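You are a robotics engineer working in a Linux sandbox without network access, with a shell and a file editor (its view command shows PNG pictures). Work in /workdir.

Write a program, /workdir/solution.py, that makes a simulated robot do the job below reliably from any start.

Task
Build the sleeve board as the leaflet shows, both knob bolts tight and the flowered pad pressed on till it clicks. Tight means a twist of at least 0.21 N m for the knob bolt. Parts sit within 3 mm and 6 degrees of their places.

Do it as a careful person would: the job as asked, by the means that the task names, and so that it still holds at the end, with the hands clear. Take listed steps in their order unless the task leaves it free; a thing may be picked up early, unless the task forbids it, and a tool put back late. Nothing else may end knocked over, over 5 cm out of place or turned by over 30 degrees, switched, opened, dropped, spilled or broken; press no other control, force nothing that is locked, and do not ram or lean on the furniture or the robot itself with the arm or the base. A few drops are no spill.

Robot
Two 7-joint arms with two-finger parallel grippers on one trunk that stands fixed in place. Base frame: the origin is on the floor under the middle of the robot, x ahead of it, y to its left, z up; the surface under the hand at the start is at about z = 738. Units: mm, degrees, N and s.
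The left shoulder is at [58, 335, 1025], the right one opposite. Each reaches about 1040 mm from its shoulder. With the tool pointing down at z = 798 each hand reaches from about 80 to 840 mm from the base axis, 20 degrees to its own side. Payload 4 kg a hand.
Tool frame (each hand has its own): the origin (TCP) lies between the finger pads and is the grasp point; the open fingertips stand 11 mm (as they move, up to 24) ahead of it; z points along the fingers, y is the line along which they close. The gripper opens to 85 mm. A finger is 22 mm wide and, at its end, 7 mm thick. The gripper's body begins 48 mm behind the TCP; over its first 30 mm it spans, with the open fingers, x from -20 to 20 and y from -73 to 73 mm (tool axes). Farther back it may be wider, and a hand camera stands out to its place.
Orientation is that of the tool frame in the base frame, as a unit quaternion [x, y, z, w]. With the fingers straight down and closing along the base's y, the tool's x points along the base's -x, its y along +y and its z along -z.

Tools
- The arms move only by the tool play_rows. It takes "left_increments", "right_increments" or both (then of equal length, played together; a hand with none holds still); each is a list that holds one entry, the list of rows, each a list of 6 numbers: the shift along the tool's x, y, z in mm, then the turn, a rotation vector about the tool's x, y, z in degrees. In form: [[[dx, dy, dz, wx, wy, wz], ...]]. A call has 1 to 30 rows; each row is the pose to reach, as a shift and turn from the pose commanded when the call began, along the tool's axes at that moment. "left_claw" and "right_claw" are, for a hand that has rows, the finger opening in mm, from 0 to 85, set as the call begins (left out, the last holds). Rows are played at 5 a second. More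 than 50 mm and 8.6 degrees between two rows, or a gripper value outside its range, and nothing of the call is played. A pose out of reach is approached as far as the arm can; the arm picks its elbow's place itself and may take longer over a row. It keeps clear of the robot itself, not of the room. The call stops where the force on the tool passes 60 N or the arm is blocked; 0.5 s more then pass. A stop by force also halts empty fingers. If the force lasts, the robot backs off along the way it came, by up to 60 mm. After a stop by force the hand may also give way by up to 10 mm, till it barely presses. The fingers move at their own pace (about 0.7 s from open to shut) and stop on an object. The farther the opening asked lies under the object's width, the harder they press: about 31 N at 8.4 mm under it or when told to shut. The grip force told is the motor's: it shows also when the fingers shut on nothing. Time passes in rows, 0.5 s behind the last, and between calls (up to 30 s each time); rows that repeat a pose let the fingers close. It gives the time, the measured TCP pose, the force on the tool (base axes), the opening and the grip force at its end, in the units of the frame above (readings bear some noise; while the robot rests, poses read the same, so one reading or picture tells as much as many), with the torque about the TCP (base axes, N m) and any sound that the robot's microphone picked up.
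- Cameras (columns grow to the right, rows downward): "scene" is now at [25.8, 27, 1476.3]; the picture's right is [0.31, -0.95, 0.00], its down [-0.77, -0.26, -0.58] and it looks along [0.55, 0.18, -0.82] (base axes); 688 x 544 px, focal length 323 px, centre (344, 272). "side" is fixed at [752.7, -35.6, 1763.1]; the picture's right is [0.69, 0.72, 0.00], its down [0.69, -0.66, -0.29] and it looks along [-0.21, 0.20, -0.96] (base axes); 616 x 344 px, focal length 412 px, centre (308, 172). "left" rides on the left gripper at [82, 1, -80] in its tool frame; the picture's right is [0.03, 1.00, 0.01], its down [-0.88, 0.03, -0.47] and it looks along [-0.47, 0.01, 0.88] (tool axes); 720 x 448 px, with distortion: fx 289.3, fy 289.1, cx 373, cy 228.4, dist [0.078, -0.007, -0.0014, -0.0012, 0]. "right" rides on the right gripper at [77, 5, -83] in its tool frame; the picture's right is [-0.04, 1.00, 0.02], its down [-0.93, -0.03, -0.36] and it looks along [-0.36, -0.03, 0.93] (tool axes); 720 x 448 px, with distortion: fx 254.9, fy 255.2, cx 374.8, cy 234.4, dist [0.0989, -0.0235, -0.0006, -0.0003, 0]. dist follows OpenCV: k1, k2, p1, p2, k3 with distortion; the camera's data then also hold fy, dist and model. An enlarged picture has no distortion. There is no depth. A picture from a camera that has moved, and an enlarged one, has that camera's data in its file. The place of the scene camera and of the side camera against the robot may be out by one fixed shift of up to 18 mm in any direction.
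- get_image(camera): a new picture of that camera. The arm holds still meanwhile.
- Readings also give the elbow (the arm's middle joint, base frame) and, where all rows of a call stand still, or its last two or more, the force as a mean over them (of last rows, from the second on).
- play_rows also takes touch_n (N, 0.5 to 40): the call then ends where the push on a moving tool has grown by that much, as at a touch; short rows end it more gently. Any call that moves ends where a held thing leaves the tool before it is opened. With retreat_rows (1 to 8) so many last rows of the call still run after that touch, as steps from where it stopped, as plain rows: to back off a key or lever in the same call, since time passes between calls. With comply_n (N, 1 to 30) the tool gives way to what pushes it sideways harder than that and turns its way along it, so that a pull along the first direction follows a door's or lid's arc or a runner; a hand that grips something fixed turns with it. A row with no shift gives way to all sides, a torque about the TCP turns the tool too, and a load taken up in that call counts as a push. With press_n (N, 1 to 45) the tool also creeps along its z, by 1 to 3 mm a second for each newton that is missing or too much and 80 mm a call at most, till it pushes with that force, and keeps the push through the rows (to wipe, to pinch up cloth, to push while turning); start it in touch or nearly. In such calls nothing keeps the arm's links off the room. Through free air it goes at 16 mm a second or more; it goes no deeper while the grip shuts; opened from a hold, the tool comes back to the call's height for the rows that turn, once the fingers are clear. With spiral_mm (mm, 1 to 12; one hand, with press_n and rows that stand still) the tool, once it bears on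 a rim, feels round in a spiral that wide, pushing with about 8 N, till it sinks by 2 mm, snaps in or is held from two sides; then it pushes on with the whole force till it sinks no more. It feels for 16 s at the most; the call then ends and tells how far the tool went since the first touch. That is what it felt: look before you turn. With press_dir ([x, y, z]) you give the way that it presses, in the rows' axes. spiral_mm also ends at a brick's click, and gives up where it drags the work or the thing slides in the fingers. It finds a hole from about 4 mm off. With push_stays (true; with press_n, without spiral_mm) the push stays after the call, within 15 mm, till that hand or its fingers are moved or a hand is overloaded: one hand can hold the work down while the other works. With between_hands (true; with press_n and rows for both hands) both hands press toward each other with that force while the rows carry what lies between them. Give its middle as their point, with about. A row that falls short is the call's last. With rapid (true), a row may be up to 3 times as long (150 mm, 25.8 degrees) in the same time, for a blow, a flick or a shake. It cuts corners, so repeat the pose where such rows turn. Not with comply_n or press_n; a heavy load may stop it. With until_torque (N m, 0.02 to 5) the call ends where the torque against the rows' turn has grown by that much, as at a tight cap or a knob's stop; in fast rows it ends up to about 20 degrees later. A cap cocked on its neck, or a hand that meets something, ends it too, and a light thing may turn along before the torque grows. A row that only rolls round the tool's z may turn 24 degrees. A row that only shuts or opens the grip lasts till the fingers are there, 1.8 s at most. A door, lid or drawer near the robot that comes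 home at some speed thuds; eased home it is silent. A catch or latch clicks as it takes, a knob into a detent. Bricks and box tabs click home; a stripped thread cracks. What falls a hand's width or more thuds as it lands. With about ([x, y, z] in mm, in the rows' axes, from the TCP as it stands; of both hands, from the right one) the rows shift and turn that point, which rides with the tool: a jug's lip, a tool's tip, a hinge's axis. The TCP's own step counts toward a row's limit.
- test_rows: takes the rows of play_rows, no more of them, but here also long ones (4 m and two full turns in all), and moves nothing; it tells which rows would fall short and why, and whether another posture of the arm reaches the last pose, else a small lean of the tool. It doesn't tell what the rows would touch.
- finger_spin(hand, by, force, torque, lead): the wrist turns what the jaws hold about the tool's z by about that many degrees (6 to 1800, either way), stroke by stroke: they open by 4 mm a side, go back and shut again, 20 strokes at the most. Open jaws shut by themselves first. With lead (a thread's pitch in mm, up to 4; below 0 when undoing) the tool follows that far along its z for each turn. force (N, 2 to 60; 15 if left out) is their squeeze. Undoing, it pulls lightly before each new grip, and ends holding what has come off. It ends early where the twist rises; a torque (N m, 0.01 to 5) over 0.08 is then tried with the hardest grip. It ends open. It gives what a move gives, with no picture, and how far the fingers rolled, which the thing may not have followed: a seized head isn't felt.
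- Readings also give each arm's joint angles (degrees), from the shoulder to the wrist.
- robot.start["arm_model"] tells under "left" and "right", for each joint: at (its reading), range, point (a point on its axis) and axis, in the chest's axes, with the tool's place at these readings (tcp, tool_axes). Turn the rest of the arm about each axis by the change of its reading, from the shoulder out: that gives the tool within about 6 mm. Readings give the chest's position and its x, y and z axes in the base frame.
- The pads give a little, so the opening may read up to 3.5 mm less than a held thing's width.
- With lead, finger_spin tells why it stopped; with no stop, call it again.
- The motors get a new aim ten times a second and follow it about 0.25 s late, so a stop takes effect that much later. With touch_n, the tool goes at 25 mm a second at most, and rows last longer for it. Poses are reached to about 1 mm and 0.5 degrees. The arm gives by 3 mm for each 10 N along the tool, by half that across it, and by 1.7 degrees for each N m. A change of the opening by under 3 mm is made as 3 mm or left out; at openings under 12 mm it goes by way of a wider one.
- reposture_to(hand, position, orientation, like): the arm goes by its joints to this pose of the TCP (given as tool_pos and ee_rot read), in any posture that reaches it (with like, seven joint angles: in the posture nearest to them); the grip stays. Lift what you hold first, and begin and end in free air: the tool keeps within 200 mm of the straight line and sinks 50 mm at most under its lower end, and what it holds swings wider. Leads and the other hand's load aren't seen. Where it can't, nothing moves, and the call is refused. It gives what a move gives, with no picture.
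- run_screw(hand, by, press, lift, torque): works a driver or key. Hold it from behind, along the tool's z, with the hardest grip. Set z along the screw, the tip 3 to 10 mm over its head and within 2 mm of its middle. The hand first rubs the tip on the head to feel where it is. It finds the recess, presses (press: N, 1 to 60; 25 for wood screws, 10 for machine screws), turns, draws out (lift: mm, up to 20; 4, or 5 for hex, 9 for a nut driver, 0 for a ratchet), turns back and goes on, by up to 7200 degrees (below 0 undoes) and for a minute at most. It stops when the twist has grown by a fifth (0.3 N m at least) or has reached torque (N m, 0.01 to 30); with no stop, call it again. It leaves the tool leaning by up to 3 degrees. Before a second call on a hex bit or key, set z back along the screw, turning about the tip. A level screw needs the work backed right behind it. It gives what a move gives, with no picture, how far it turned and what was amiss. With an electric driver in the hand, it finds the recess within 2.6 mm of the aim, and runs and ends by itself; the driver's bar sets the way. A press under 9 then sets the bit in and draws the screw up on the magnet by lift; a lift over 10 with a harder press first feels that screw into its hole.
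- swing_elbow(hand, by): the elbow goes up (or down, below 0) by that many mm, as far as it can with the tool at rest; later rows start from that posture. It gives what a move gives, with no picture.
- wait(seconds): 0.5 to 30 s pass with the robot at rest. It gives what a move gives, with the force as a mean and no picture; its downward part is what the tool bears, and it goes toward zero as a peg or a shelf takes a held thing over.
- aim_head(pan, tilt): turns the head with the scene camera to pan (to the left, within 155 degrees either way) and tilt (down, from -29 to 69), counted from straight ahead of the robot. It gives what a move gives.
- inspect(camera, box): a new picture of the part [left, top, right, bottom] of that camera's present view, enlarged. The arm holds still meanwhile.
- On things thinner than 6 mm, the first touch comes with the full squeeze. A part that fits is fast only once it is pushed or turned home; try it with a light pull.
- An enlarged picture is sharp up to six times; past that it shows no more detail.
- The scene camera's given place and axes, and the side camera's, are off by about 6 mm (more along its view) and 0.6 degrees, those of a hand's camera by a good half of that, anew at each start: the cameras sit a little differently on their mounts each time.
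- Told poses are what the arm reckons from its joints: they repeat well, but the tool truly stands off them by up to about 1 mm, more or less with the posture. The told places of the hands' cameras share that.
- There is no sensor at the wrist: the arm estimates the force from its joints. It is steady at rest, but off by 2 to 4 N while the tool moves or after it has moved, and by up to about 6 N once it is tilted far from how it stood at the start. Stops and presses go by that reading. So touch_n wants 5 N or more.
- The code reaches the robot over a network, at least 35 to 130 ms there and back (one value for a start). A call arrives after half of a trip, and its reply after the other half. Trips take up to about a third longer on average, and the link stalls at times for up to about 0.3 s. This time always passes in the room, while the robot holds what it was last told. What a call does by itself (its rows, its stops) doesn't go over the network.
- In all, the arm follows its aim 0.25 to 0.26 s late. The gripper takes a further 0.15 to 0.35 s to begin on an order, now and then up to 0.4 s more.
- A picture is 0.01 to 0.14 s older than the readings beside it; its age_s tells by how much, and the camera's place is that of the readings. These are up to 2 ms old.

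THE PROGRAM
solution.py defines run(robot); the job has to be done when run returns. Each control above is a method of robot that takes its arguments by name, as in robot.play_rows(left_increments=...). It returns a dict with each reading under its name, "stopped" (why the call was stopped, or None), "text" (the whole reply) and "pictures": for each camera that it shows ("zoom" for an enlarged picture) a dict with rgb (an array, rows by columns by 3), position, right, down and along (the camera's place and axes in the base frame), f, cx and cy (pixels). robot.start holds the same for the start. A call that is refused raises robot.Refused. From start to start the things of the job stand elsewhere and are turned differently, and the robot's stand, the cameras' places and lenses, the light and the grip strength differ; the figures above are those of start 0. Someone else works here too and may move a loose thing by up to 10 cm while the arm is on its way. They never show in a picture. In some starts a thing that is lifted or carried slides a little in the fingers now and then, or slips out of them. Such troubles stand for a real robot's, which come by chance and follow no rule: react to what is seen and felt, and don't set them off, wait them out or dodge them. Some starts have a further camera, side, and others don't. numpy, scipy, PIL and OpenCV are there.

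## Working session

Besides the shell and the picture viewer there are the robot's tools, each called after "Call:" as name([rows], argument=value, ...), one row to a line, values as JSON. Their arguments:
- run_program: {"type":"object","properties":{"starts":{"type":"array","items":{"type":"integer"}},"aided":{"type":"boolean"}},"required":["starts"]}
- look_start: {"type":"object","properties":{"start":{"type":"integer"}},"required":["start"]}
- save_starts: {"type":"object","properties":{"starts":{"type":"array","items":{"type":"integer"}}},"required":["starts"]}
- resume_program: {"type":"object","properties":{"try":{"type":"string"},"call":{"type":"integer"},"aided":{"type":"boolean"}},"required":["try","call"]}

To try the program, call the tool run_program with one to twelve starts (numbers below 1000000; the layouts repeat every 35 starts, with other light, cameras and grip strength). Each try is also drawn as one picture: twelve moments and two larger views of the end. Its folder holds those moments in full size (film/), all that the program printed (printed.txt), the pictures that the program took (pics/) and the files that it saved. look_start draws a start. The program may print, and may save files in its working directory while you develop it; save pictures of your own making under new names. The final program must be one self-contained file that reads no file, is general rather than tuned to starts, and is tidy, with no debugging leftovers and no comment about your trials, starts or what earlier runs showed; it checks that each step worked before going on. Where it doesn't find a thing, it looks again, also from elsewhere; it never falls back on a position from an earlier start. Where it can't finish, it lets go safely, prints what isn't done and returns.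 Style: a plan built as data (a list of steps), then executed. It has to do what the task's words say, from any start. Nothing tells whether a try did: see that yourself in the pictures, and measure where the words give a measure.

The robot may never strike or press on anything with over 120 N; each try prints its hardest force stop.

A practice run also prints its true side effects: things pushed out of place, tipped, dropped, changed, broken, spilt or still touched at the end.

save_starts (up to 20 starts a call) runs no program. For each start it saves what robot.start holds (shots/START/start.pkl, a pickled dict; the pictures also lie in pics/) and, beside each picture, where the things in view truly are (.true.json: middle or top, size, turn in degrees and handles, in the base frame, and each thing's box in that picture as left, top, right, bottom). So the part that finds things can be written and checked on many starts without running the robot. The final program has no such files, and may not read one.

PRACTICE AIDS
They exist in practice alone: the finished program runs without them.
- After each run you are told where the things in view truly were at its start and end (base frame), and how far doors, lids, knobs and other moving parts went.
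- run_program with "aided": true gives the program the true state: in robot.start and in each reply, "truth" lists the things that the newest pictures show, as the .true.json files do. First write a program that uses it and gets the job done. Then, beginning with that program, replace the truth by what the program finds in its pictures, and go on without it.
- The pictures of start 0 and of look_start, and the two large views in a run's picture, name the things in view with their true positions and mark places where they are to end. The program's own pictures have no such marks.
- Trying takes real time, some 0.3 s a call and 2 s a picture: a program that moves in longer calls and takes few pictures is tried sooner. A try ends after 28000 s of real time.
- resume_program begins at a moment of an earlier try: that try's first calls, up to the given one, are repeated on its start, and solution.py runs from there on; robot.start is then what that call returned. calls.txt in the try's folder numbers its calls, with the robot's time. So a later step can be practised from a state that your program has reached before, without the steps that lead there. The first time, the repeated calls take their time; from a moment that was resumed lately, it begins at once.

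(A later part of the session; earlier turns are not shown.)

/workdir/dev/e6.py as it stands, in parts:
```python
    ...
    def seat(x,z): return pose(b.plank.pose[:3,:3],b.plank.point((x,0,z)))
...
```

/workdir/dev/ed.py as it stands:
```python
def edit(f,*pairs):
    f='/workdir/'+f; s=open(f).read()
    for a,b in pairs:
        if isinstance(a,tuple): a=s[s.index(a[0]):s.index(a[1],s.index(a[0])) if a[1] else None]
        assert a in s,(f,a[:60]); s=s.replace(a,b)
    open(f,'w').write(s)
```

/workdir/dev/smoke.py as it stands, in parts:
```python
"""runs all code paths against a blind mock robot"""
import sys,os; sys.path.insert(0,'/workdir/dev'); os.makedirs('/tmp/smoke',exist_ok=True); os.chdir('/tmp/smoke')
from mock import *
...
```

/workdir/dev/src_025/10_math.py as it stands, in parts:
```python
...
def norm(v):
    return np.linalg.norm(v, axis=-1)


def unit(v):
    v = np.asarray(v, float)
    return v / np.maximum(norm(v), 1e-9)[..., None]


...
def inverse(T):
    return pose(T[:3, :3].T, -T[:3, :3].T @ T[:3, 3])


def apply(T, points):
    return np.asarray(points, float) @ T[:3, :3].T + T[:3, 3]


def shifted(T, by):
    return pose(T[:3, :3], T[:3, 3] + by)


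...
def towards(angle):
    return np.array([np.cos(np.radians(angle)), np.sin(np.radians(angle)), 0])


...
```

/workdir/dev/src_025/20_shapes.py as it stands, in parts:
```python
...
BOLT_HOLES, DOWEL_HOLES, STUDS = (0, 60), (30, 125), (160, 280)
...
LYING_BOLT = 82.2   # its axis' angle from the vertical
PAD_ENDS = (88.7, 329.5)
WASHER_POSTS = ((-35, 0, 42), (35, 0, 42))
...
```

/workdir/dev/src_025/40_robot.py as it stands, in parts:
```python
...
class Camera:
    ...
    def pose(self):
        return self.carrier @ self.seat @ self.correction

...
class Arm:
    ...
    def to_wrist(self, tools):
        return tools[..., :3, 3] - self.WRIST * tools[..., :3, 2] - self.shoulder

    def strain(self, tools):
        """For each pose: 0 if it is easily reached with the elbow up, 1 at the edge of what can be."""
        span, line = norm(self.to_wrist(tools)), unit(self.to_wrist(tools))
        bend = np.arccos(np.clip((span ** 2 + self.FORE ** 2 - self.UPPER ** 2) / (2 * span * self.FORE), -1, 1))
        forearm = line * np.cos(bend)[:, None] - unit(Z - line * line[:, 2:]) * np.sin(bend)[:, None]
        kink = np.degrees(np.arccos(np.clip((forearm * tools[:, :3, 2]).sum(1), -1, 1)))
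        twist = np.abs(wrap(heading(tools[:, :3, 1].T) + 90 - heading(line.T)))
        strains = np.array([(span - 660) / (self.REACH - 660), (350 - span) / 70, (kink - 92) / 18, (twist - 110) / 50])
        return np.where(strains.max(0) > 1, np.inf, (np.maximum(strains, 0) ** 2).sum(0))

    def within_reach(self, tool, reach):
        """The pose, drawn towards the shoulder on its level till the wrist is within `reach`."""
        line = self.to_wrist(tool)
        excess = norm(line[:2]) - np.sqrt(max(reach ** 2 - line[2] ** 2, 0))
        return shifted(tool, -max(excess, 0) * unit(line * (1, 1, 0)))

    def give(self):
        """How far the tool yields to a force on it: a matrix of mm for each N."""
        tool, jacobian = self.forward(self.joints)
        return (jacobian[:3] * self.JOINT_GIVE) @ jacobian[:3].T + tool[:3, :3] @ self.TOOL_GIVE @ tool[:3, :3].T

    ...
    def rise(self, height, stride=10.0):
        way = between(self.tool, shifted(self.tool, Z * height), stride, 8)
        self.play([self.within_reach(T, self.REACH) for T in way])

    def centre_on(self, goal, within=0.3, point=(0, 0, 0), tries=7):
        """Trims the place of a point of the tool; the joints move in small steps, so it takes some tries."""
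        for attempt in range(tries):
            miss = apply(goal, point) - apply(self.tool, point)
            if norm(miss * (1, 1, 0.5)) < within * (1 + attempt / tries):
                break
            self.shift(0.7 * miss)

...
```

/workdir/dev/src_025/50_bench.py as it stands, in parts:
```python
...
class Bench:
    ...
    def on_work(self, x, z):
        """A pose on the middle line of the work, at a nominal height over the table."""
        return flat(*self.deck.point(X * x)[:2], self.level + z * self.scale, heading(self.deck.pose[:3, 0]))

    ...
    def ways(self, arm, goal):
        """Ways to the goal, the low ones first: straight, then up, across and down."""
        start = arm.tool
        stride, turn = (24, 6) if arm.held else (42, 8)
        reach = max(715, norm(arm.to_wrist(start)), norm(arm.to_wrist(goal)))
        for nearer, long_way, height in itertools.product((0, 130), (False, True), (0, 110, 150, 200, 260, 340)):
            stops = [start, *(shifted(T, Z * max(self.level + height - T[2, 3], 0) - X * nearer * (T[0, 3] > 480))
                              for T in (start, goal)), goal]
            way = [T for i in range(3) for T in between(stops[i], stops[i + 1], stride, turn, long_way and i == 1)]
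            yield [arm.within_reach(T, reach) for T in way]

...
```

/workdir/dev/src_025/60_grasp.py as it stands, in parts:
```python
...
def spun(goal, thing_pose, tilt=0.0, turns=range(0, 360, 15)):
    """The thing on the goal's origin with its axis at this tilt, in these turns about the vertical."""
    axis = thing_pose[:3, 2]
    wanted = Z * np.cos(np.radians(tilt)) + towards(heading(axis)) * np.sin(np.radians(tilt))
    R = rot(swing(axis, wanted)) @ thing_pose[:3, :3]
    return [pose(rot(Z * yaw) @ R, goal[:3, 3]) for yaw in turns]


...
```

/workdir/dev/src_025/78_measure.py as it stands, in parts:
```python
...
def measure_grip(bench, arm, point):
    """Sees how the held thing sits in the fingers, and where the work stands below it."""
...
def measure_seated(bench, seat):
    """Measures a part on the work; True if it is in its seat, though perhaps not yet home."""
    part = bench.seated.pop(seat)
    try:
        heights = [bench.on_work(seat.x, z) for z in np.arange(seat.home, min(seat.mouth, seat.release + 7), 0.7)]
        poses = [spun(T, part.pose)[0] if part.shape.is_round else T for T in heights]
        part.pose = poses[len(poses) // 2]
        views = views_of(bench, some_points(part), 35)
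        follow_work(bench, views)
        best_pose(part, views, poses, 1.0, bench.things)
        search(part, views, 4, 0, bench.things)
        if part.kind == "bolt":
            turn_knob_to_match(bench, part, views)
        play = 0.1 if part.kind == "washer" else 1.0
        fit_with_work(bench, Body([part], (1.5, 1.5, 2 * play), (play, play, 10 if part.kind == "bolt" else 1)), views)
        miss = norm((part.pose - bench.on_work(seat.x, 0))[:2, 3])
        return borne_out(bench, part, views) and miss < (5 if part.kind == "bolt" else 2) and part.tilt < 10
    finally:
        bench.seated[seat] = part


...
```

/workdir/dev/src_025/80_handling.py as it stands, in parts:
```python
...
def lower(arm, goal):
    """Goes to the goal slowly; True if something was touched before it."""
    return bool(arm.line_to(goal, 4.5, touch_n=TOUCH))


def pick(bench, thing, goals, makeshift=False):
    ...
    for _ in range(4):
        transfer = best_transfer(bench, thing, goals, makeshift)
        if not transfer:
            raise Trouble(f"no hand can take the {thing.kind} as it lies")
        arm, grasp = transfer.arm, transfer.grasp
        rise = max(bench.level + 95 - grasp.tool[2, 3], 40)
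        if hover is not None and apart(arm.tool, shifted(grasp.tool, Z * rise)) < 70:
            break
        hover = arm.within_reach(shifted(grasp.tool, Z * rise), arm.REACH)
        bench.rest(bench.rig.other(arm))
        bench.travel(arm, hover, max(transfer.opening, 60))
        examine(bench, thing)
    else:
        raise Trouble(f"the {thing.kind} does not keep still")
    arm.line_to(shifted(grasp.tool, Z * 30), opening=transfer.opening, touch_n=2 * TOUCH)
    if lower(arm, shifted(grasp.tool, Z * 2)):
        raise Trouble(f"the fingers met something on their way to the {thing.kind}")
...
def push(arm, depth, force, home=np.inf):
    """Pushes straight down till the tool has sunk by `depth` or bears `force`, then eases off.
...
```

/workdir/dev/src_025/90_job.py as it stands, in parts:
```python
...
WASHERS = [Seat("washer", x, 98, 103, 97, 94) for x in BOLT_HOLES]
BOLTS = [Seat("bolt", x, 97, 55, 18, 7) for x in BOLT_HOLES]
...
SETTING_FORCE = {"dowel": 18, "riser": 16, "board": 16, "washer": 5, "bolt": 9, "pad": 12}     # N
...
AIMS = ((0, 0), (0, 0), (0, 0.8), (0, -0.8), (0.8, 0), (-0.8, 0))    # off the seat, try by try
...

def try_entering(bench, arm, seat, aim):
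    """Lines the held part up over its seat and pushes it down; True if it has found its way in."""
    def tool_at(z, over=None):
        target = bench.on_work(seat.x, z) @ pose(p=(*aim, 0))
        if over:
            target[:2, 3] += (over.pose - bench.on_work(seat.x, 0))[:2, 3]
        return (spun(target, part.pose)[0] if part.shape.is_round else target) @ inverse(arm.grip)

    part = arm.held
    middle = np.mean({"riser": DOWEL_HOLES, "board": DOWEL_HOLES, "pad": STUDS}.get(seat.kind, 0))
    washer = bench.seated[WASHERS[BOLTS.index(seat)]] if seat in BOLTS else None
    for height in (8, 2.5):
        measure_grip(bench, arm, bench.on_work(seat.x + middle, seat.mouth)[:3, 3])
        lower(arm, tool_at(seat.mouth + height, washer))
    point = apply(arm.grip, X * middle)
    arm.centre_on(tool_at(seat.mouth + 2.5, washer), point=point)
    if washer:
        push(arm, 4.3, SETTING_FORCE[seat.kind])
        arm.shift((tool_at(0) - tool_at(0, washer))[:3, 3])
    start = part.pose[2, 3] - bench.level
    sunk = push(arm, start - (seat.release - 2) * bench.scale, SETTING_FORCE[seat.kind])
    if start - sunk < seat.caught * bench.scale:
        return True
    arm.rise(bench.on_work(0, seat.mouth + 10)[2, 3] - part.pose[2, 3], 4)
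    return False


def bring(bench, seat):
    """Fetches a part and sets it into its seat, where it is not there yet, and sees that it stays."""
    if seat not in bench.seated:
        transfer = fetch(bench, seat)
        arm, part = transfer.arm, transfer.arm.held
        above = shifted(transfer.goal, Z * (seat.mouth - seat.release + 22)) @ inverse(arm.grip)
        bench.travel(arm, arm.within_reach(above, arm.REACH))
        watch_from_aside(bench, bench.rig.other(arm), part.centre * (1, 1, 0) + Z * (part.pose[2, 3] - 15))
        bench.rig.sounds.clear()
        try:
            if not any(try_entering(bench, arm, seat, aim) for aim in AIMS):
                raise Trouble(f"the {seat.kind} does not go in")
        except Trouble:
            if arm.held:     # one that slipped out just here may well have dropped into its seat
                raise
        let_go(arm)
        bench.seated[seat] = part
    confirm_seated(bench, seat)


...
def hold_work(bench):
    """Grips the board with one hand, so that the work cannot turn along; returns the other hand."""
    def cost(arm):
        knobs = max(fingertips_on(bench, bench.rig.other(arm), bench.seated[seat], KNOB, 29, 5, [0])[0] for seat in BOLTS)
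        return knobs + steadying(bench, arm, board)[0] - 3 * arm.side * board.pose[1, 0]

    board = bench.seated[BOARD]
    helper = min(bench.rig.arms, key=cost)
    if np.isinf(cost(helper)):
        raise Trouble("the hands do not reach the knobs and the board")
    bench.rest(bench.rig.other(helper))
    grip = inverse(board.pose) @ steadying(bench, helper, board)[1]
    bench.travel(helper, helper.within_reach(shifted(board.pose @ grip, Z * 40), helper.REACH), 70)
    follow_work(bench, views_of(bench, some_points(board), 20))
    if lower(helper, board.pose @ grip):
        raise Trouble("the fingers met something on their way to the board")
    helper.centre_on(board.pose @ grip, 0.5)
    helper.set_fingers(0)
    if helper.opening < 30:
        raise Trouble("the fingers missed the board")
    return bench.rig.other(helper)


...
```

```bash
cd /workdir && python3 - <<'E'
import sys; sys.path.insert(0,'/workdir/dev'); from ed import edit
edit('src/20_shapes.py',('PAD_ENDS = (88.7, 329.5)','PAD_ENDS = (89.6, 330.4)'))
edit('src/78_measure.py',('miss < (5 if part.kind == "bolt" else 2)','miss < (5 if part.kind in ("bolt", "pad") else 3)'))
edit('src/40_robot.py',
('''        strains = np.array([(span - 660) / (self.REACH - 660), (350 - span) / 70, (kink - 92) / 18, (twist - 110) / 50])
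''','''        before_chest = (290 - span * line[:, 0]) / 130 * (line[:, 1] * self.side < 0)
        strains = np.array([(span - 660) / (self.REACH - 660), (350 - span) / 70, (kink - 92) / 18,
                            (twist - 110) / 50, before_chest])
'''),
(('    def within_reach','    def give'),'''    def within_reach(self, tool, reach=REACH, nearest=0):
        """The pose, shifted on its level till the wrist is from `nearest` to `reach` off the shoulder."""
        line = self.to_wrist(tool)
        low, high = np.sqrt(np.maximum(np.square([nearest, reach]) - line[2] ** 2, 0))
        return shifted(tool, (np.clip(norm(line[:2]), low, high) - norm(line[:2])) * unit(line * (1, 1, 0)))

'''),
('self.within_reach(T, self.REACH)','self.within_reach(T)'))
edit('src/50_bench.py',
('reach = max(715, norm(arm.to_wrist(start)), norm(arm.to_wrist(goal)))','spans = norm(arm.to_wrist(np.array([start, goal])))'),
('arm.within_reach(T, reach)','arm.within_reach(T, max(715, *spans), min(340, *spans))'))
edit('src/80_handling.py',(', arm.REACH)',')'))
edit('src/90_job.py',(', arm.REACH)',')'),(', helper.REACH)',')'),
(('AIMS = ','TIGHT'),'''AIMS = [np.zeros(3), *(0.9 * towards(angle) for angle in (90, 210, 330))]     # off the seat, push by push
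'''),
(('def try_entering','def bring'),'''def try_entering(bench, arm, seat, widening):
    """Lines the held part up over its seat and feels for the way in; True if it has found it."""
    def tool_at(z, off):
        target = shifted(bench.on_work(seat.x, z), off)
        return (spun(target, part.pose)[0] if part.shape.is_round else target) @ inverse(arm.grip)

    def height():
        return (part.pose[2, 3] - bench.level) / bench.scale

    part, force, off = arm.held, SETTING_FORCE[seat.kind], np.zeros(3)
    middle = np.mean({"riser": DOWEL_HOLES, "board": DOWEL_HOLES, "pad": STUDS}.get(seat.kind, 0))
    for gap in (8, 2.5):
        measure_grip(bench, arm, bench.on_work(seat.x + middle, seat.mouth)[:3, 3])
        if seat in BOLTS:     # its tip goes into the washer and draws that over the hole
            off = (bench.seated[WASHERS[BOLTS.index(seat)]].pose - bench.on_work(seat.x, 0))[:3, 3] * (1, 1, 0)
        lower(arm, tool_at(seat.mouth + gap, off))
    point = apply(arm.grip, X * middle)
    if seat in BOLTS:
        arm.centre_on(tool_at(height(), off), point=point)
        push(arm, height() - seat.mouth + 2, force)
    for aim in AIMS:
        arm.centre_on(tool_at(height(), widening * aim), point=point)
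        start = height()
        if start - push(arm, (start - seat.release + 2) * bench.scale, force) / bench.scale < seat.caught:
            return True
        arm.rise(1.5)
    arm.rise(seat.mouth + 10 - height(), 4)
    return False


'''),
('for aim in AIMS):','for widening in (1, -1.3, 1.8, -2.2)):'),('try_entering(bench, arm, seat, aim)','try_entering(bench, arm, seat, widening)'))
E
dev/mk.sh dev/truth.py dev/trace.py; python3 dev/smoke.py 9 2>&1 | tail -5 | cut -c1-200;  grep -A25 CRASH /tmp/smoke/log.txt | head -30; grep -E "NOWAY" /tmp/smoke/log.txt | cut -c1-60
```

```text
The sleeve board is built.
```

Call:
run_program(starts=[108,109,112,119,122,125])

```text
start 108: the program ran to its end; ended at 1633 s after 949 calls; force stops 0; side effects: none; picture: runs/026_start108/film.png
truly, at the start (base frame, mm): base plank middle [643.0, 18.0, 759.0], turned -86.0 degrees; riser block middle [710.0, 337.0, 780.0], turned -6.0 degrees; tapered board middle [854.0, 57.0, 762.0], turned 100.0 degrees; dowel middle [599.0, -377.0, 770.0], turned 109.0 degrees; dowel middle [580.0, -92.0, 756.0], turned 98.0 degrees; dowel middle [785.0, -95.0, 770.0], turned -44.0 degrees; dowel middle [581.0, -233.0, 770.0], turned -99.0 degrees; washer middle [691.0, -285.0, 793.0], turned 92.0 degrees; washer middle [691.0, -354.0, 793.0], turned 87.0 degrees; flowered pad middle [522.0, 364.0, 759.0], turned -107.0 degrees; knob bolt middle [534.0, -175.0, 760.0], turned -81.0 degrees; knob bolt middle [751.0, -195.0, 760.0], turned -121.0 degrees; hardware stand middle [691.0, -320.0, 774.0], turned -89.0 degrees
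truly, at the end (base frame, mm): base plank middle [638.0, 21.0, 759.0], turned -85.0 degrees; riser block middle [631.0, 103.0, 798.0], turned -85.0 degrees; tapered board middle [639.0, 20.0, 839.0], turned -85.0 degrees; dowel middle [628.0, 139.0, 774.0], turned 173.0 degrees; dowel middle [636.0, 45.0, 820.0], turned -40.0 degrees; dowel middle [636.0, 46.0, 774.0], turned -79.0 degrees; washer middle [631.0, 110.0, 845.0], turned 95.0 degrees; flowered pad middle [644.0, -39.0, 852.0], turned -85.0 degrees; knob bolt middle [625.0, 169.0, 809.0], turned 54.0 degrees; knob bolt middle [630.0, 109.0, 809.0], turned -24.0 degrees
put the second knob bolt in: no hand can take the bolt as it lies
The sleeve board is built.

start 109: the program ran to its end; ended at 1533 s after 894 calls; force stops 0; side effects: none; picture: runs/026_start109/film.png
truly, at the start (base frame, mm): base plank middle [543.0, 140.0, 750.0], turned -101.0 degrees; riser block middle [637.0, 470.0, 771.0], turned 167.0 degrees; tapered board middle [693.0, 156.0, 753.0], turned -90.0 degrees; dowel middle [476.0, -297.0, 761.0], turned 157.0 degrees; dowel middle [412.0, -120.0, 761.0], turned -164.0 degrees; dowel middle [702.0, -85.0, 761.0], turned 65.0 degrees; dowel middle [391.0, 25.0, 761.0], turned 16.0 degrees; washer middle [540.0, -126.0, 784.0], turned -105.0 degrees; washer middle [529.0, -194.0, 784.0], turned 67.0 degrees; flowered pad middle [470.0, 283.0, 750.0], turned 79.0 degrees; knob bolt middle [749.0, -153.0, 751.0], turned 4.0 degrees; knob bolt middle [609.0, -108.0, 777.0], turned -9.0 degrees; hardware stand middle [535.0, -160.0, 765.0], turned -99.0 degrees
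truly, at the end (base frame, mm): base plank middle [540.0, 141.0, 750.0], turned -100.0 degrees; riser block middle [554.0, 222.0, 788.0], turned -101.0 degrees; tapered board middle [539.0, 141.0, 830.0], turned -101.0 degrees; dowel middle [544.0, 165.0, 765.0], turned -171.0 degrees; dowel middle [544.0, 165.0, 811.0], turned 81.0 degrees; dowel middle [561.0, 258.0, 765.0], turned 9.0 degrees; washer middle [567.0, 287.0, 835.0], turned -96.0 degrees; washer middle [555.0, 229.0, 835.0], turned 74.0 degrees; flowered pad middle [470.0, 283.0, 750.0], turned 79.0 degrees; knob bolt middle [556.0, 229.0, 800.0], turned 110.0 degrees; knob bolt middle [566.0, 287.0, 800.0], turned 112.0 degrees
tighten both knob bolts: the fingers met something on their way to the knob
press the pad on till it clicks: no hand can take the pad as it lies
press the pad on till it clicks: no hand can take the pad as it lies
press the pad on till it clicks: no hand can take the pad as it lies
press the pad on till it clicks: no hand can take the pad as it lies
press the pad on till it clicks: no hand can take the pad as it lies
press the pad on till it clicks: no hand can take the pad as it lies
press the pad on till it clicks: no hand can take the pad as it lies
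Not done: press the pad on till it clicks

start 112: the program ran to its end; ended at 1452 s after 816 calls; force stops 0; side effects: none; picture: runs/026_start112/film.png
truly, at the start (base frame, mm): base plank middle [449.0, 155.0, 747.0], turned 89.0 degrees; riser block middle [335.0, 457.0, 767.0], turned -134.0 degrees; tapered board middle [552.0, 226.0, 750.0], turned -94.0 degrees; dowel middle [307.0, -227.0, 757.0], turned 81.0 degrees; dowel middle [548.0, -118.0, 757.0], turned -107.0 degrees; dowel middle [459.0, 3.0, 774.0], turned 48.0 degrees; dowel middle [322.0, 55.0, 757.0], turned -168.0 degrees; washer middle [413.0, -151.0, 779.0], turned -100.0 degrees; washer middle [410.0, -216.0, 779.0], turned 86.0 degrees; flowered pad middle [270.0, 237.0, 747.0], turned 79.0 degrees; knob bolt middle [300.0, -24.0, 748.0], turned -126.0 degrees; knob bolt middle [543.0, -245.0, 748.0], turned -119.0 degrees; hardware stand middle [411.0, -183.0, 761.0], turned -93.0 degrees; leaflet middle [725.0, 15.0, 870.0], turned -92.0 degrees
truly, at the end (base frame, mm): base plank middle [445.0, 155.0, 747.0], turned 88.0 degrees; riser block middle [442.0, 77.0, 783.0], turned 87.0 degrees; tapered board middle [445.0, 154.0, 823.0], turned 87.0 degrees; dowel middle [444.0, 131.0, 805.0], turned 77.0 degrees; dowel middle [444.0, 131.0, 761.0], turned -109.0 degrees; dowel middle [440.0, 43.0, 761.0], turned 50.0 degrees; dowel middle [440.0, 42.0, 805.0], turned -170.0 degrees; washer middle [439.0, 14.0, 828.0], turned -100.0 degrees; washer middle [441.0, 71.0, 828.0], turned 81.0 degrees; flowered pad middle [448.0, 210.0, 835.0], turned 87.0 degrees; knob bolt middle [439.0, 15.0, 794.0], turned -41.0 degrees; knob bolt middle [441.0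, 71.0, 794.0], turned -62.0 degrees
The sleeve board is built.

start 119: the program ran to its end; ended at 1554 s after 1250 calls; force stops 0; side effects: none; picture: runs/026_start119/film.png
truly, at the start (base frame, mm): base plank middle [476.0, 15.0, 740.0], turned -100.0 degrees; riser block middle [468.0, 338.0, 760.0], turned 153.0 degrees; tapered board middle [612.0, 19.0, 743.0], turned -92.0 degrees; dowel middle [517.0, -99.0, 750.0], turned -88.0 degrees; dowel middle [311.0, 10.0, 750.0], turned 62.0 degrees; dowel middle [534.0, -290.0, 750.0], turned 36.0 degrees; dowel middle [542.0, -258.0, 750.0], turned 88.0 degrees; washer middle [431.0, -226.0, 772.0], turned -106.0 degrees; washer middle [420.0, -290.0, 772.0], turned -95.0 degrees; flowered pad middle [376.0, 1.0, 740.0], turned -96.0 degrees; knob bolt middle [410.0, -484.0, 741.0], turned -79.0 degrees; knob bolt middle [313.0, -160.0, 741.0], turned -11.0 degrees; hardware stand middle [426.0, -258.0, 754.0], turned -100.0 degrees; leaflet middle [842.0, 6.0, 854.0], turned -87.0 degrees
truly, at the end (base frame, mm): base plank middle [477.0, 15.0, 740.0], turned -100.0 degrees; riser block middle [490.0, 91.0, 776.0], turned -99.0 degrees; tapered board middle [478.0, 15.0, 815.0], turned -99.0 degrees; dowel middle [481.0, 38.0, 798.0], turned -87.0 degrees; dowel middle [481.0, 38.0, 754.0], turned 36.0 degrees; dowel middle [495.0, 125.0, 754.0], turned 88.0 degrees; washer middle [501.0, 153.0, 820.0], turned -113.0 degrees; washer middle [376.0, -220.0, 761.0], turned -75.0 degrees; flowered pad middle [376.0, 1.0, 740.0], turned -96.0 degrees; knob bolt middle [501.0, 152.0, 792.0], turned -73.0 degrees; knob bolt middle [650.0, -29.0, 741.0], turned -85.0 degrees
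put the first knob bolt in: the bolt is not where it was seen
put the first knob bolt in: no hand can take the bolt as it lies
put the second knob bolt in: the bolt does not go in
put the second knob bolt in: play_rows was refused: row 12 steps farther than a row can; nothing moved
put the second knob bolt in: play_rows was refused: row 12 steps farther than a row can; nothing moved
put the second knob bolt in: play_rows was refused: row 14 steps farther than a row can; nothing moved
put the second knob bolt in: play_rows was refused: row 13 steps farther than a row can; nothing moved
put the second knob bolt in: the washer is not in its place
lay the second washer on its hole: the fingers missed the washer
lay the second washer on its hole: the fingers missed the washer
lay the second washer on its hole: the fingers missed the washer
lay the second washer on its hole: the fingers missed the washer
put the second knob bolt in: the bolt is not in its place
Not done: put the second knob bolt in; tighten both knob bolts; press the pad on till it clicks

start 122: the program ran to its end; ended at 958 s after 637 calls; force stops 0; side effects: none; picture: runs/026_start122/film.png
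truly, at the start (base frame, mm): base plank middle [652.0, 139.0, 748.0], turned -87.0 degrees; riser block middle [670.0, 387.0, 769.0], turned 177.0 degrees; tapered board middle [762.0, 150.0, 751.0], turned -94.0 degrees; dowel middle [714.0, 73.0, 756.0], turned -49.0 degrees; dowel middle [532.0, -29.0, 759.0], turned -83.0 degrees; dowel middle [590.0, -69.0, 759.0], turned 118.0 degrees; dowel middle [794.0, -118.0, 759.0], turned 111.0 degrees; washer middle [641.0, -160.0, 782.0], turned 94.0 degrees; washer middle [652.0, -228.0, 782.0], turned -70.0 degrees; flowered pad middle [531.0, 90.0, 748.0], turned -76.0 degrees; knob bolt middle [736.0, -246.0, 749.0], turned 147.0 degrees; knob bolt middle [705.0, -363.0, 749.0], turned 65.0 degrees; hardware stand middle [646.0, -194.0, 763.0], turned -81.0 degrees
truly, at the end (base frame, mm): base plank middle [653.0, 139.0, 748.0], turned -88.0 degrees; riser block middle [649.0, 220.0, 787.0], turned -88.0 degrees; tapered board middle [762.0, 150.0, 751.0], turned -94.0 degrees; dowel middle [714.0, 73.0, 756.0], turned -48.0 degrees; dowel middle [651.0, 163.0, 763.0], turned -85.0 degrees; dowel middle [648.0, 257.0, 763.0], turned 112.0 degrees; dowel middle [648.0, 256.0, 810.0], turned 107.0 degrees; washer middle [641.0, -160.0, 782.0], turned 94.0 degrees; washer middle [652.0, -228.0, 782.0], turned -70.0 degrees; flowered pad middle [531.0, 90.0, 748.0], turned -76.0 degrees; knob bolt middle [736.0, -246.0, 749.0], turned 147.0 degrees; knob bolt middle [705.0, -363.0, 749.0], turned 65.0 degrees
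press the second dowel into the riser: the dowel is not where it was seen
press the second dowel into the riser: the dowel is not where it was seen
press the second dowel into the riser: the dowel is not where it was seen
press the second dowel into the riser: the dowel is not where it was seen
press the second dowel into the riser: the dowel is not where it was seen
press the second dowel into the riser: the dowel is not where it was seen
press the second dowel into the riser: the dowel is not where it was seen
Not done: press the second dowel into the riser; set the board on the dowels; lay the first washer on its hole; lay the second washer on its hole; put the first knob bolt in; put the second knob bolt in; tighten both knob bolts; press the pad on till it clicks

start 125: the program ran to its end; ended at 1569 s after 897 calls; force stops 0; side effects: none; picture: runs/026_start125/film.png
truly, at the start (base frame, mm): base plank middle [750.0, 180.0, 741.0], turned -96.0 degrees; riser block middle [904.0, 458.0, 761.0], turned -22.0 degrees; tapered board middle [875.0, 153.0, 744.0], turned 99.0 degrees; dowel middle [541.0, 69.0, 752.0], turned 10.0 degrees; dowel middle [687.0, -78.0, 752.0], turned 21.0 degrees; dowel middle [620.0, 255.0, 769.0], turned 134.0 degrees; dowel middle [657.0, -272.0, 752.0], turned 17.0 degrees; washer middle [703.0, -155.0, 774.0], turned -96.0 degrees; washer middle [693.0, -221.0, 774.0], turned 82.0 degrees; flowered pad middle [635.0, 263.0, 741.0], turned -88.0 degrees; knob bolt middle [563.0, -107.0, 742.0], turned -151.0 degrees; knob bolt middle [876.0, -208.0, 742.0], turned -34.0 degrees; hardware stand middle [698.0, -188.0, 756.0], turned -98.0 degrees
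truly, at the end (base frame, mm): base plank middle [749.0, 180.0, 741.0], turned -95.0 degrees; riser block middle [756.0, 258.0, 778.0], turned -95.0 degrees; tapered board middle [750.0, 180.0, 818.0], turned -95.0 degrees; dowel middle [751.0, 203.0, 756.0], turned -20.0 degrees; dowel middle [759.0, 293.0, 800.0], turned 40.0 degrees; dowel middle [759.0, 293.0, 756.0], turned 154.0 degrees; dowel middle [751.0, 204.0, 800.0], turned -12.0 degrees; washer middle [762.0, 322.0, 823.0], turned -99.0 degrees; washer middle [757.0, 265.0, 823.0], turned 77.0 degrees; flowered pad middle [744.0, 123.0, 831.0], turned -95.0 degrees; knob bolt middle [762.0, 322.0, 790.0], turned 39.0 degrees; knob bolt middle [757.0, 265.0, 790.0], turned 25.0 degrees
press the second dowel into the riser: no hand can take the dowel as it lies
press the second dowel into the riser: no hand can take the dowel as it lies
The sleeve board is built.
```

```bash
cd /workdir; python3 dev/sum.py 026_start119 8 11 | cut -c1-620; python3 dev/sum.py 026_start122 6 6 | head -2 | cut -c1-300;  python3 dev/sum.py 026_start109 12 12 | cut -c1-400; python3 dev/sum.py 026_start108 11 11 | cut -c1-400; python3 dev/sum.py 026_start125 6 6 | cut -c1-300
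```

```text
== 026_start119
8@468 e91 wasL0.1/0 g90 g90 p4/4:1N s91 0.3,0.1
9@498 e74 wasR0.0/0 g95 g88 p4/5:7N s86 0.8,0.1
10@535 e29 [539]TROUBLE the bolt is not where it was seen | bring fetch pick examine 85.0 60.4 stock['bolt'] stock[] s93 0.4,0.1 s90 0.7,0.2
10@580 e52 [585]TROUBLE no hand can take the bolt as it lies | bring fetch pick 85.0 60.4 stock['bolt'] stock[] s92 0.4,0.1 s90 0.7,0.2
10@626 e62 bolR0.3/40 g73 (d4) g72 p5/4:2N p72/72:1N s94 1.2,4.6
11@691 e66 bolL2.3/20 g81 (d2) g81 p2/4:11N p0/75:12N p0/75:14N p0/75:12N p0/75:14N g85 g87 p2/5:10N p0/76:12N p0/76:11N p0/75:16N p0/75:18N g84 (d2) g85 p2/4:10N p0/75:17N p0/75:17N p0/75:16N p0/75:19N g83 g85 p2/5:12N p0/76:13N p0/75:15N p-0/75:13N p0/76:11N [932]TROUBLE the bolt does not go in | bring 27.6 42.0 [939]TROUBLE play_rows was refused: row 12 steps farther than a row can; nothing moved | recover clear_hands rest play call 42.0 42.0 [941]TROUBLE play_rows was refused: row 12 steps farther than a row can; nothing moved | recover clear_hands rest play call 42.0 42.0 [943]TROUBLE play_rows was refused: 
9@1000 e89 [1008]TROUBLE the fingers missed the washer | bring fetch pick 0.0 85.0 stock[]
9@1031 e88 [1040]TROUBLE the fingers missed the washer | bring fetch pick 0.0 85.0 stock[]
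9@1063 e88 [1071]TROUBLE the fingers missed the washer | bring fetch pick 0.0 85.0 stock[]
9@1094 e91 [1103]TROUBLE the fingers missed the washer | bring fetch pick 0.0 85.0 stock[]
9@1126 e89 wasL1.3/0 g83 (d2) g78 (d2) p6/5:1N s57 0.9,0.5
11@1154 e62 bolL2.4/20 g73 (d3) g65 (d2) p4/4:0N p30/72:10N p1/44:12N p1/42:16N p17/41:17N s09 NO2.0,2.8 s09 NO4.6,2.3 [1245]TROUBLE the bolt is not in its place | bring confirm_seated 40.8 85.0
== 026_start122
6@354 e30 [360]TROUBLE the dowel is not where it was seen | press_in bring fetch pick examine 0.0 60.5 stock['dowel', 'bolt'] stock[] s92 0.4,-0.4
== 026_start109
12@626 s83 0.7,4.2 spin1030 s92 1.3,1.7 !"stopped in row 8 (left hand): the force on the tool chan [646]TROUBLE the fingers met something on their way to the knob | tighten screw_down 49.9 45.1 stock[]
12@673 s83 1.8,1.9 spin786T spin60 s93 0.9,-0.6 s90 0.2,4.5 spin830 s38 1.2,1.7 spin991T spin41T s87 1.9,-0.5
== 026_start108
11@651 e59 [658]TROUBLE no hand can take the bolt as it lies | bring fetch lay_aside pick 44.1 60.5 stock['bolt'] stock[] s92 0.8,-0.1
11@696 e61 ~bolR1.6/10 e73 bolR1.7/30 g74 (d7) g81 p5/5:1N p78/78:1N s88 0.6,5.1
== 026_start125
6@308 e99 [315]TROUBLE no hand can take the dowel as it lies | press_in bring fetch pick 0.0 60.5 stock[] s92 0.8,-0.2
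6@343 e99 [349]TROUBLE no hand can take the dowel as it lies | press_in bring fetch pick 84.7 60.5 stock[] s88 0.7,-0.2
6@378 e98 dowR2.0/45 g93 (d2) g87 p10/11:20N s95 1.0,17.6 p22/27:37N =-1.7
```

```bash
cd /workdir && ls runs/026_start119/f*.jpg | sed 's/.*\///' | awk -F_ '{print}' | tail -32 | tr '\n' ' '; cat > dev/st.py <<'E'
import sys,glob,cv2,numpy as np
k=float(sys.argv[2]); ims=[cv2.imread(sorted(glob.glob(f'/workdir/runs/{sys.argv[1]}/{p}*'))[0]) for p in sys.argv[3:]]
ims=[i[:np.nonzero(i.max((1,2))>12)[0].max()+1] for i in ims]
w=max(i.shape[1] for i in ims); cv2.imwrite('/tmp/o.png',cv2.resize(np.vstack([np.pad(i,((0,0),(0,w-i.shape[1]),(0,0))) for i in ims]),None,fx=k,fy=k,interpolation=cv2.INTER_AREA))
E
python3 dev/st.py 026_start119 0.7 f071 f124
```

```text
f0580_washer.jpg f0585_bolt.jpg f0624_washer.jpg f0626_washer.jpg f0631_bolt.jpg f0645_bolt.jpg f0649_bolt.jpg f0691_bolt.jpg f0696_bolt.jpg f0706_bolt.jpg f0708_bolt.jpg f0758_bolt.jpg f0760_bolt.jpg f0811_bolt.jpg f0813_bolt.jpg f0873_bolt.jpg f0875_bolt.jpg f0973_washer.jpg f0976_washer.jpg f1004_washer.jpg f1035_washer.jpg f1067_washer.jpg f1098_washer.jpg f1130_washer.jpg f1140_washer.jpg f1143_washer.jpg f1154_washer.jpg f1158_bolt.jpg f1169_bolt.jpg f1173_bolt.jpg f1242_bolt.jpg f1245_bolt.jpg Traceback (most recent call last):
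  File "/workdir/dev/st.py", line 2, in <module>
    k=float(sys.argv[2]); ims=[cv2.imread(sorted(glob.glob(f'/workdir/runs/{sys.argv[1]}/{p}*'))[0]) for p in sys.argv[3:]]
                                          ~~~~~~~~~~~~~~~~~~~~~~~~~~~~~~~~~~~~~~~~~~~~~~~~~~~~~~^^^
IndexError: list index out of range
```

View /tmp/o.png

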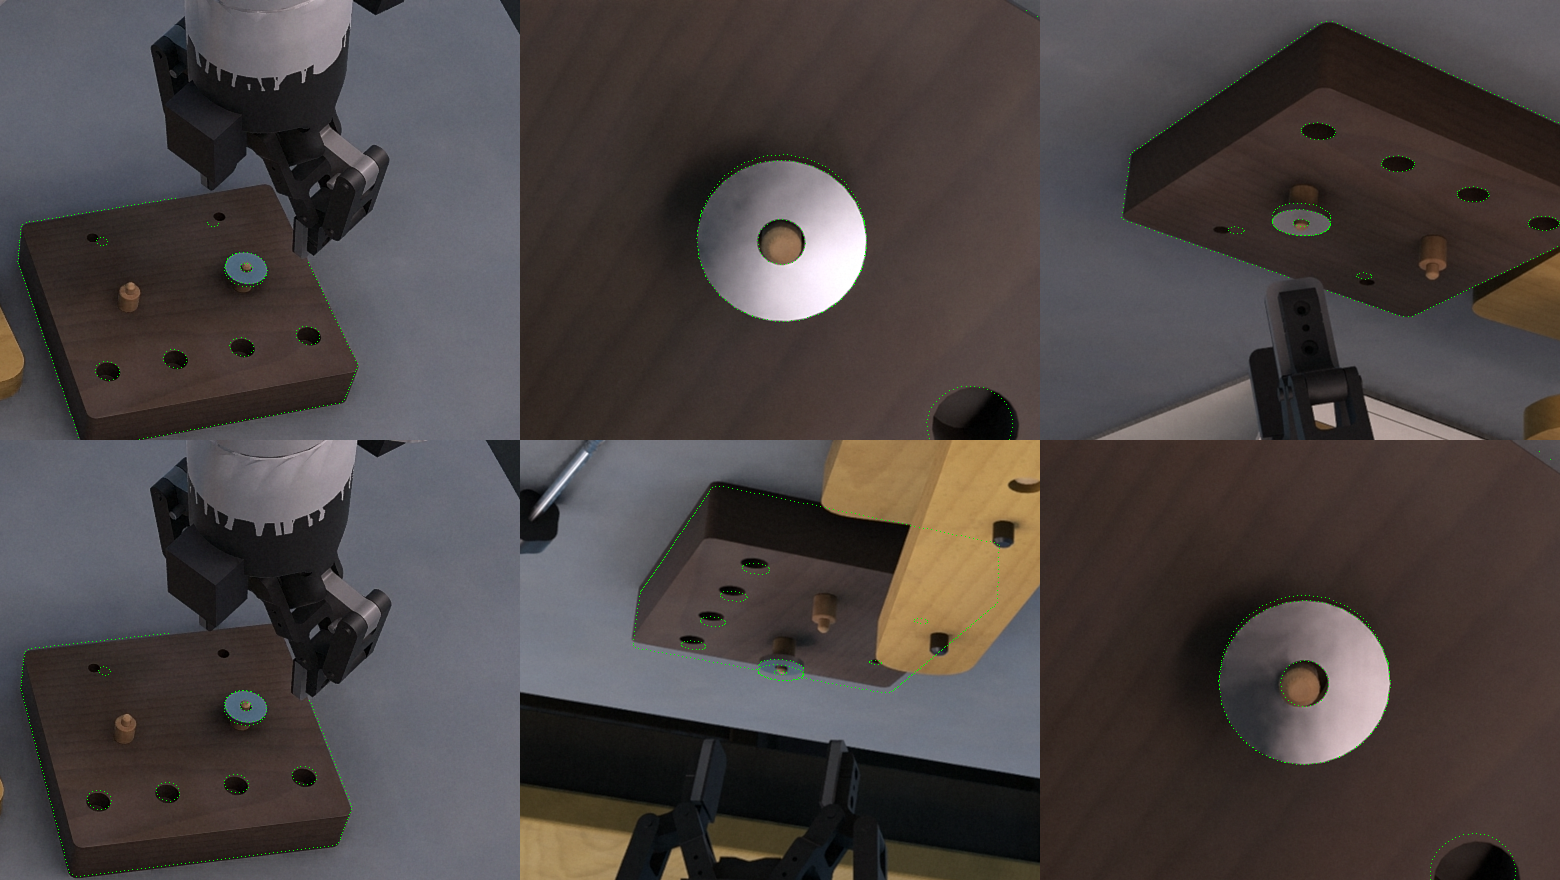

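```bash
cd /workdir && wc -l src/*.py && ls dev && ls -d runs/* 2>/dev/null | tail -20; ls
```

```text
   109 src/10_math.py
   207 src/20_shapes.py
   250 src/30_fit.py
   276 src/40_robot.py
   106 src/50_bench.py
   184 src/60_grasp.py
   279 src/70_survey.py
   218 src/72_calibrate.py
   111 src/78_measure.py
   109 src/80_handling.py
   310 src/90_job.py
  2159 total
base0.py
e1.py
e2.py
e3.py
e4.py
e5.py
e6.py
e7.py
e8.py
e9.py
ed.py
exp_base.py
geo.py
lg.py
mk.sh
mock.py
mont.py
off.py
peek.py
restore.py
smoke.py
src_025
st.py
stats.py
sum.py
sv.py
trace.py
truth.py
why.py
runs/021_start3
runs/021_start4
runs/021_start7
runs/022_start105
runs/022_start106
runs/022_start114
runs/022_start123
runs/023_start105
runs/023_start106
runs/024_start105
runs/025_start105
runs/025_start106
runs/025_start107
runs/025_start114
runs/026_start108
runs/026_start109
runs/026_start112
runs/026_start119
runs/026_start122
runs/026_start125
dev
pics
runs
shots
solution.py
src
start0
```

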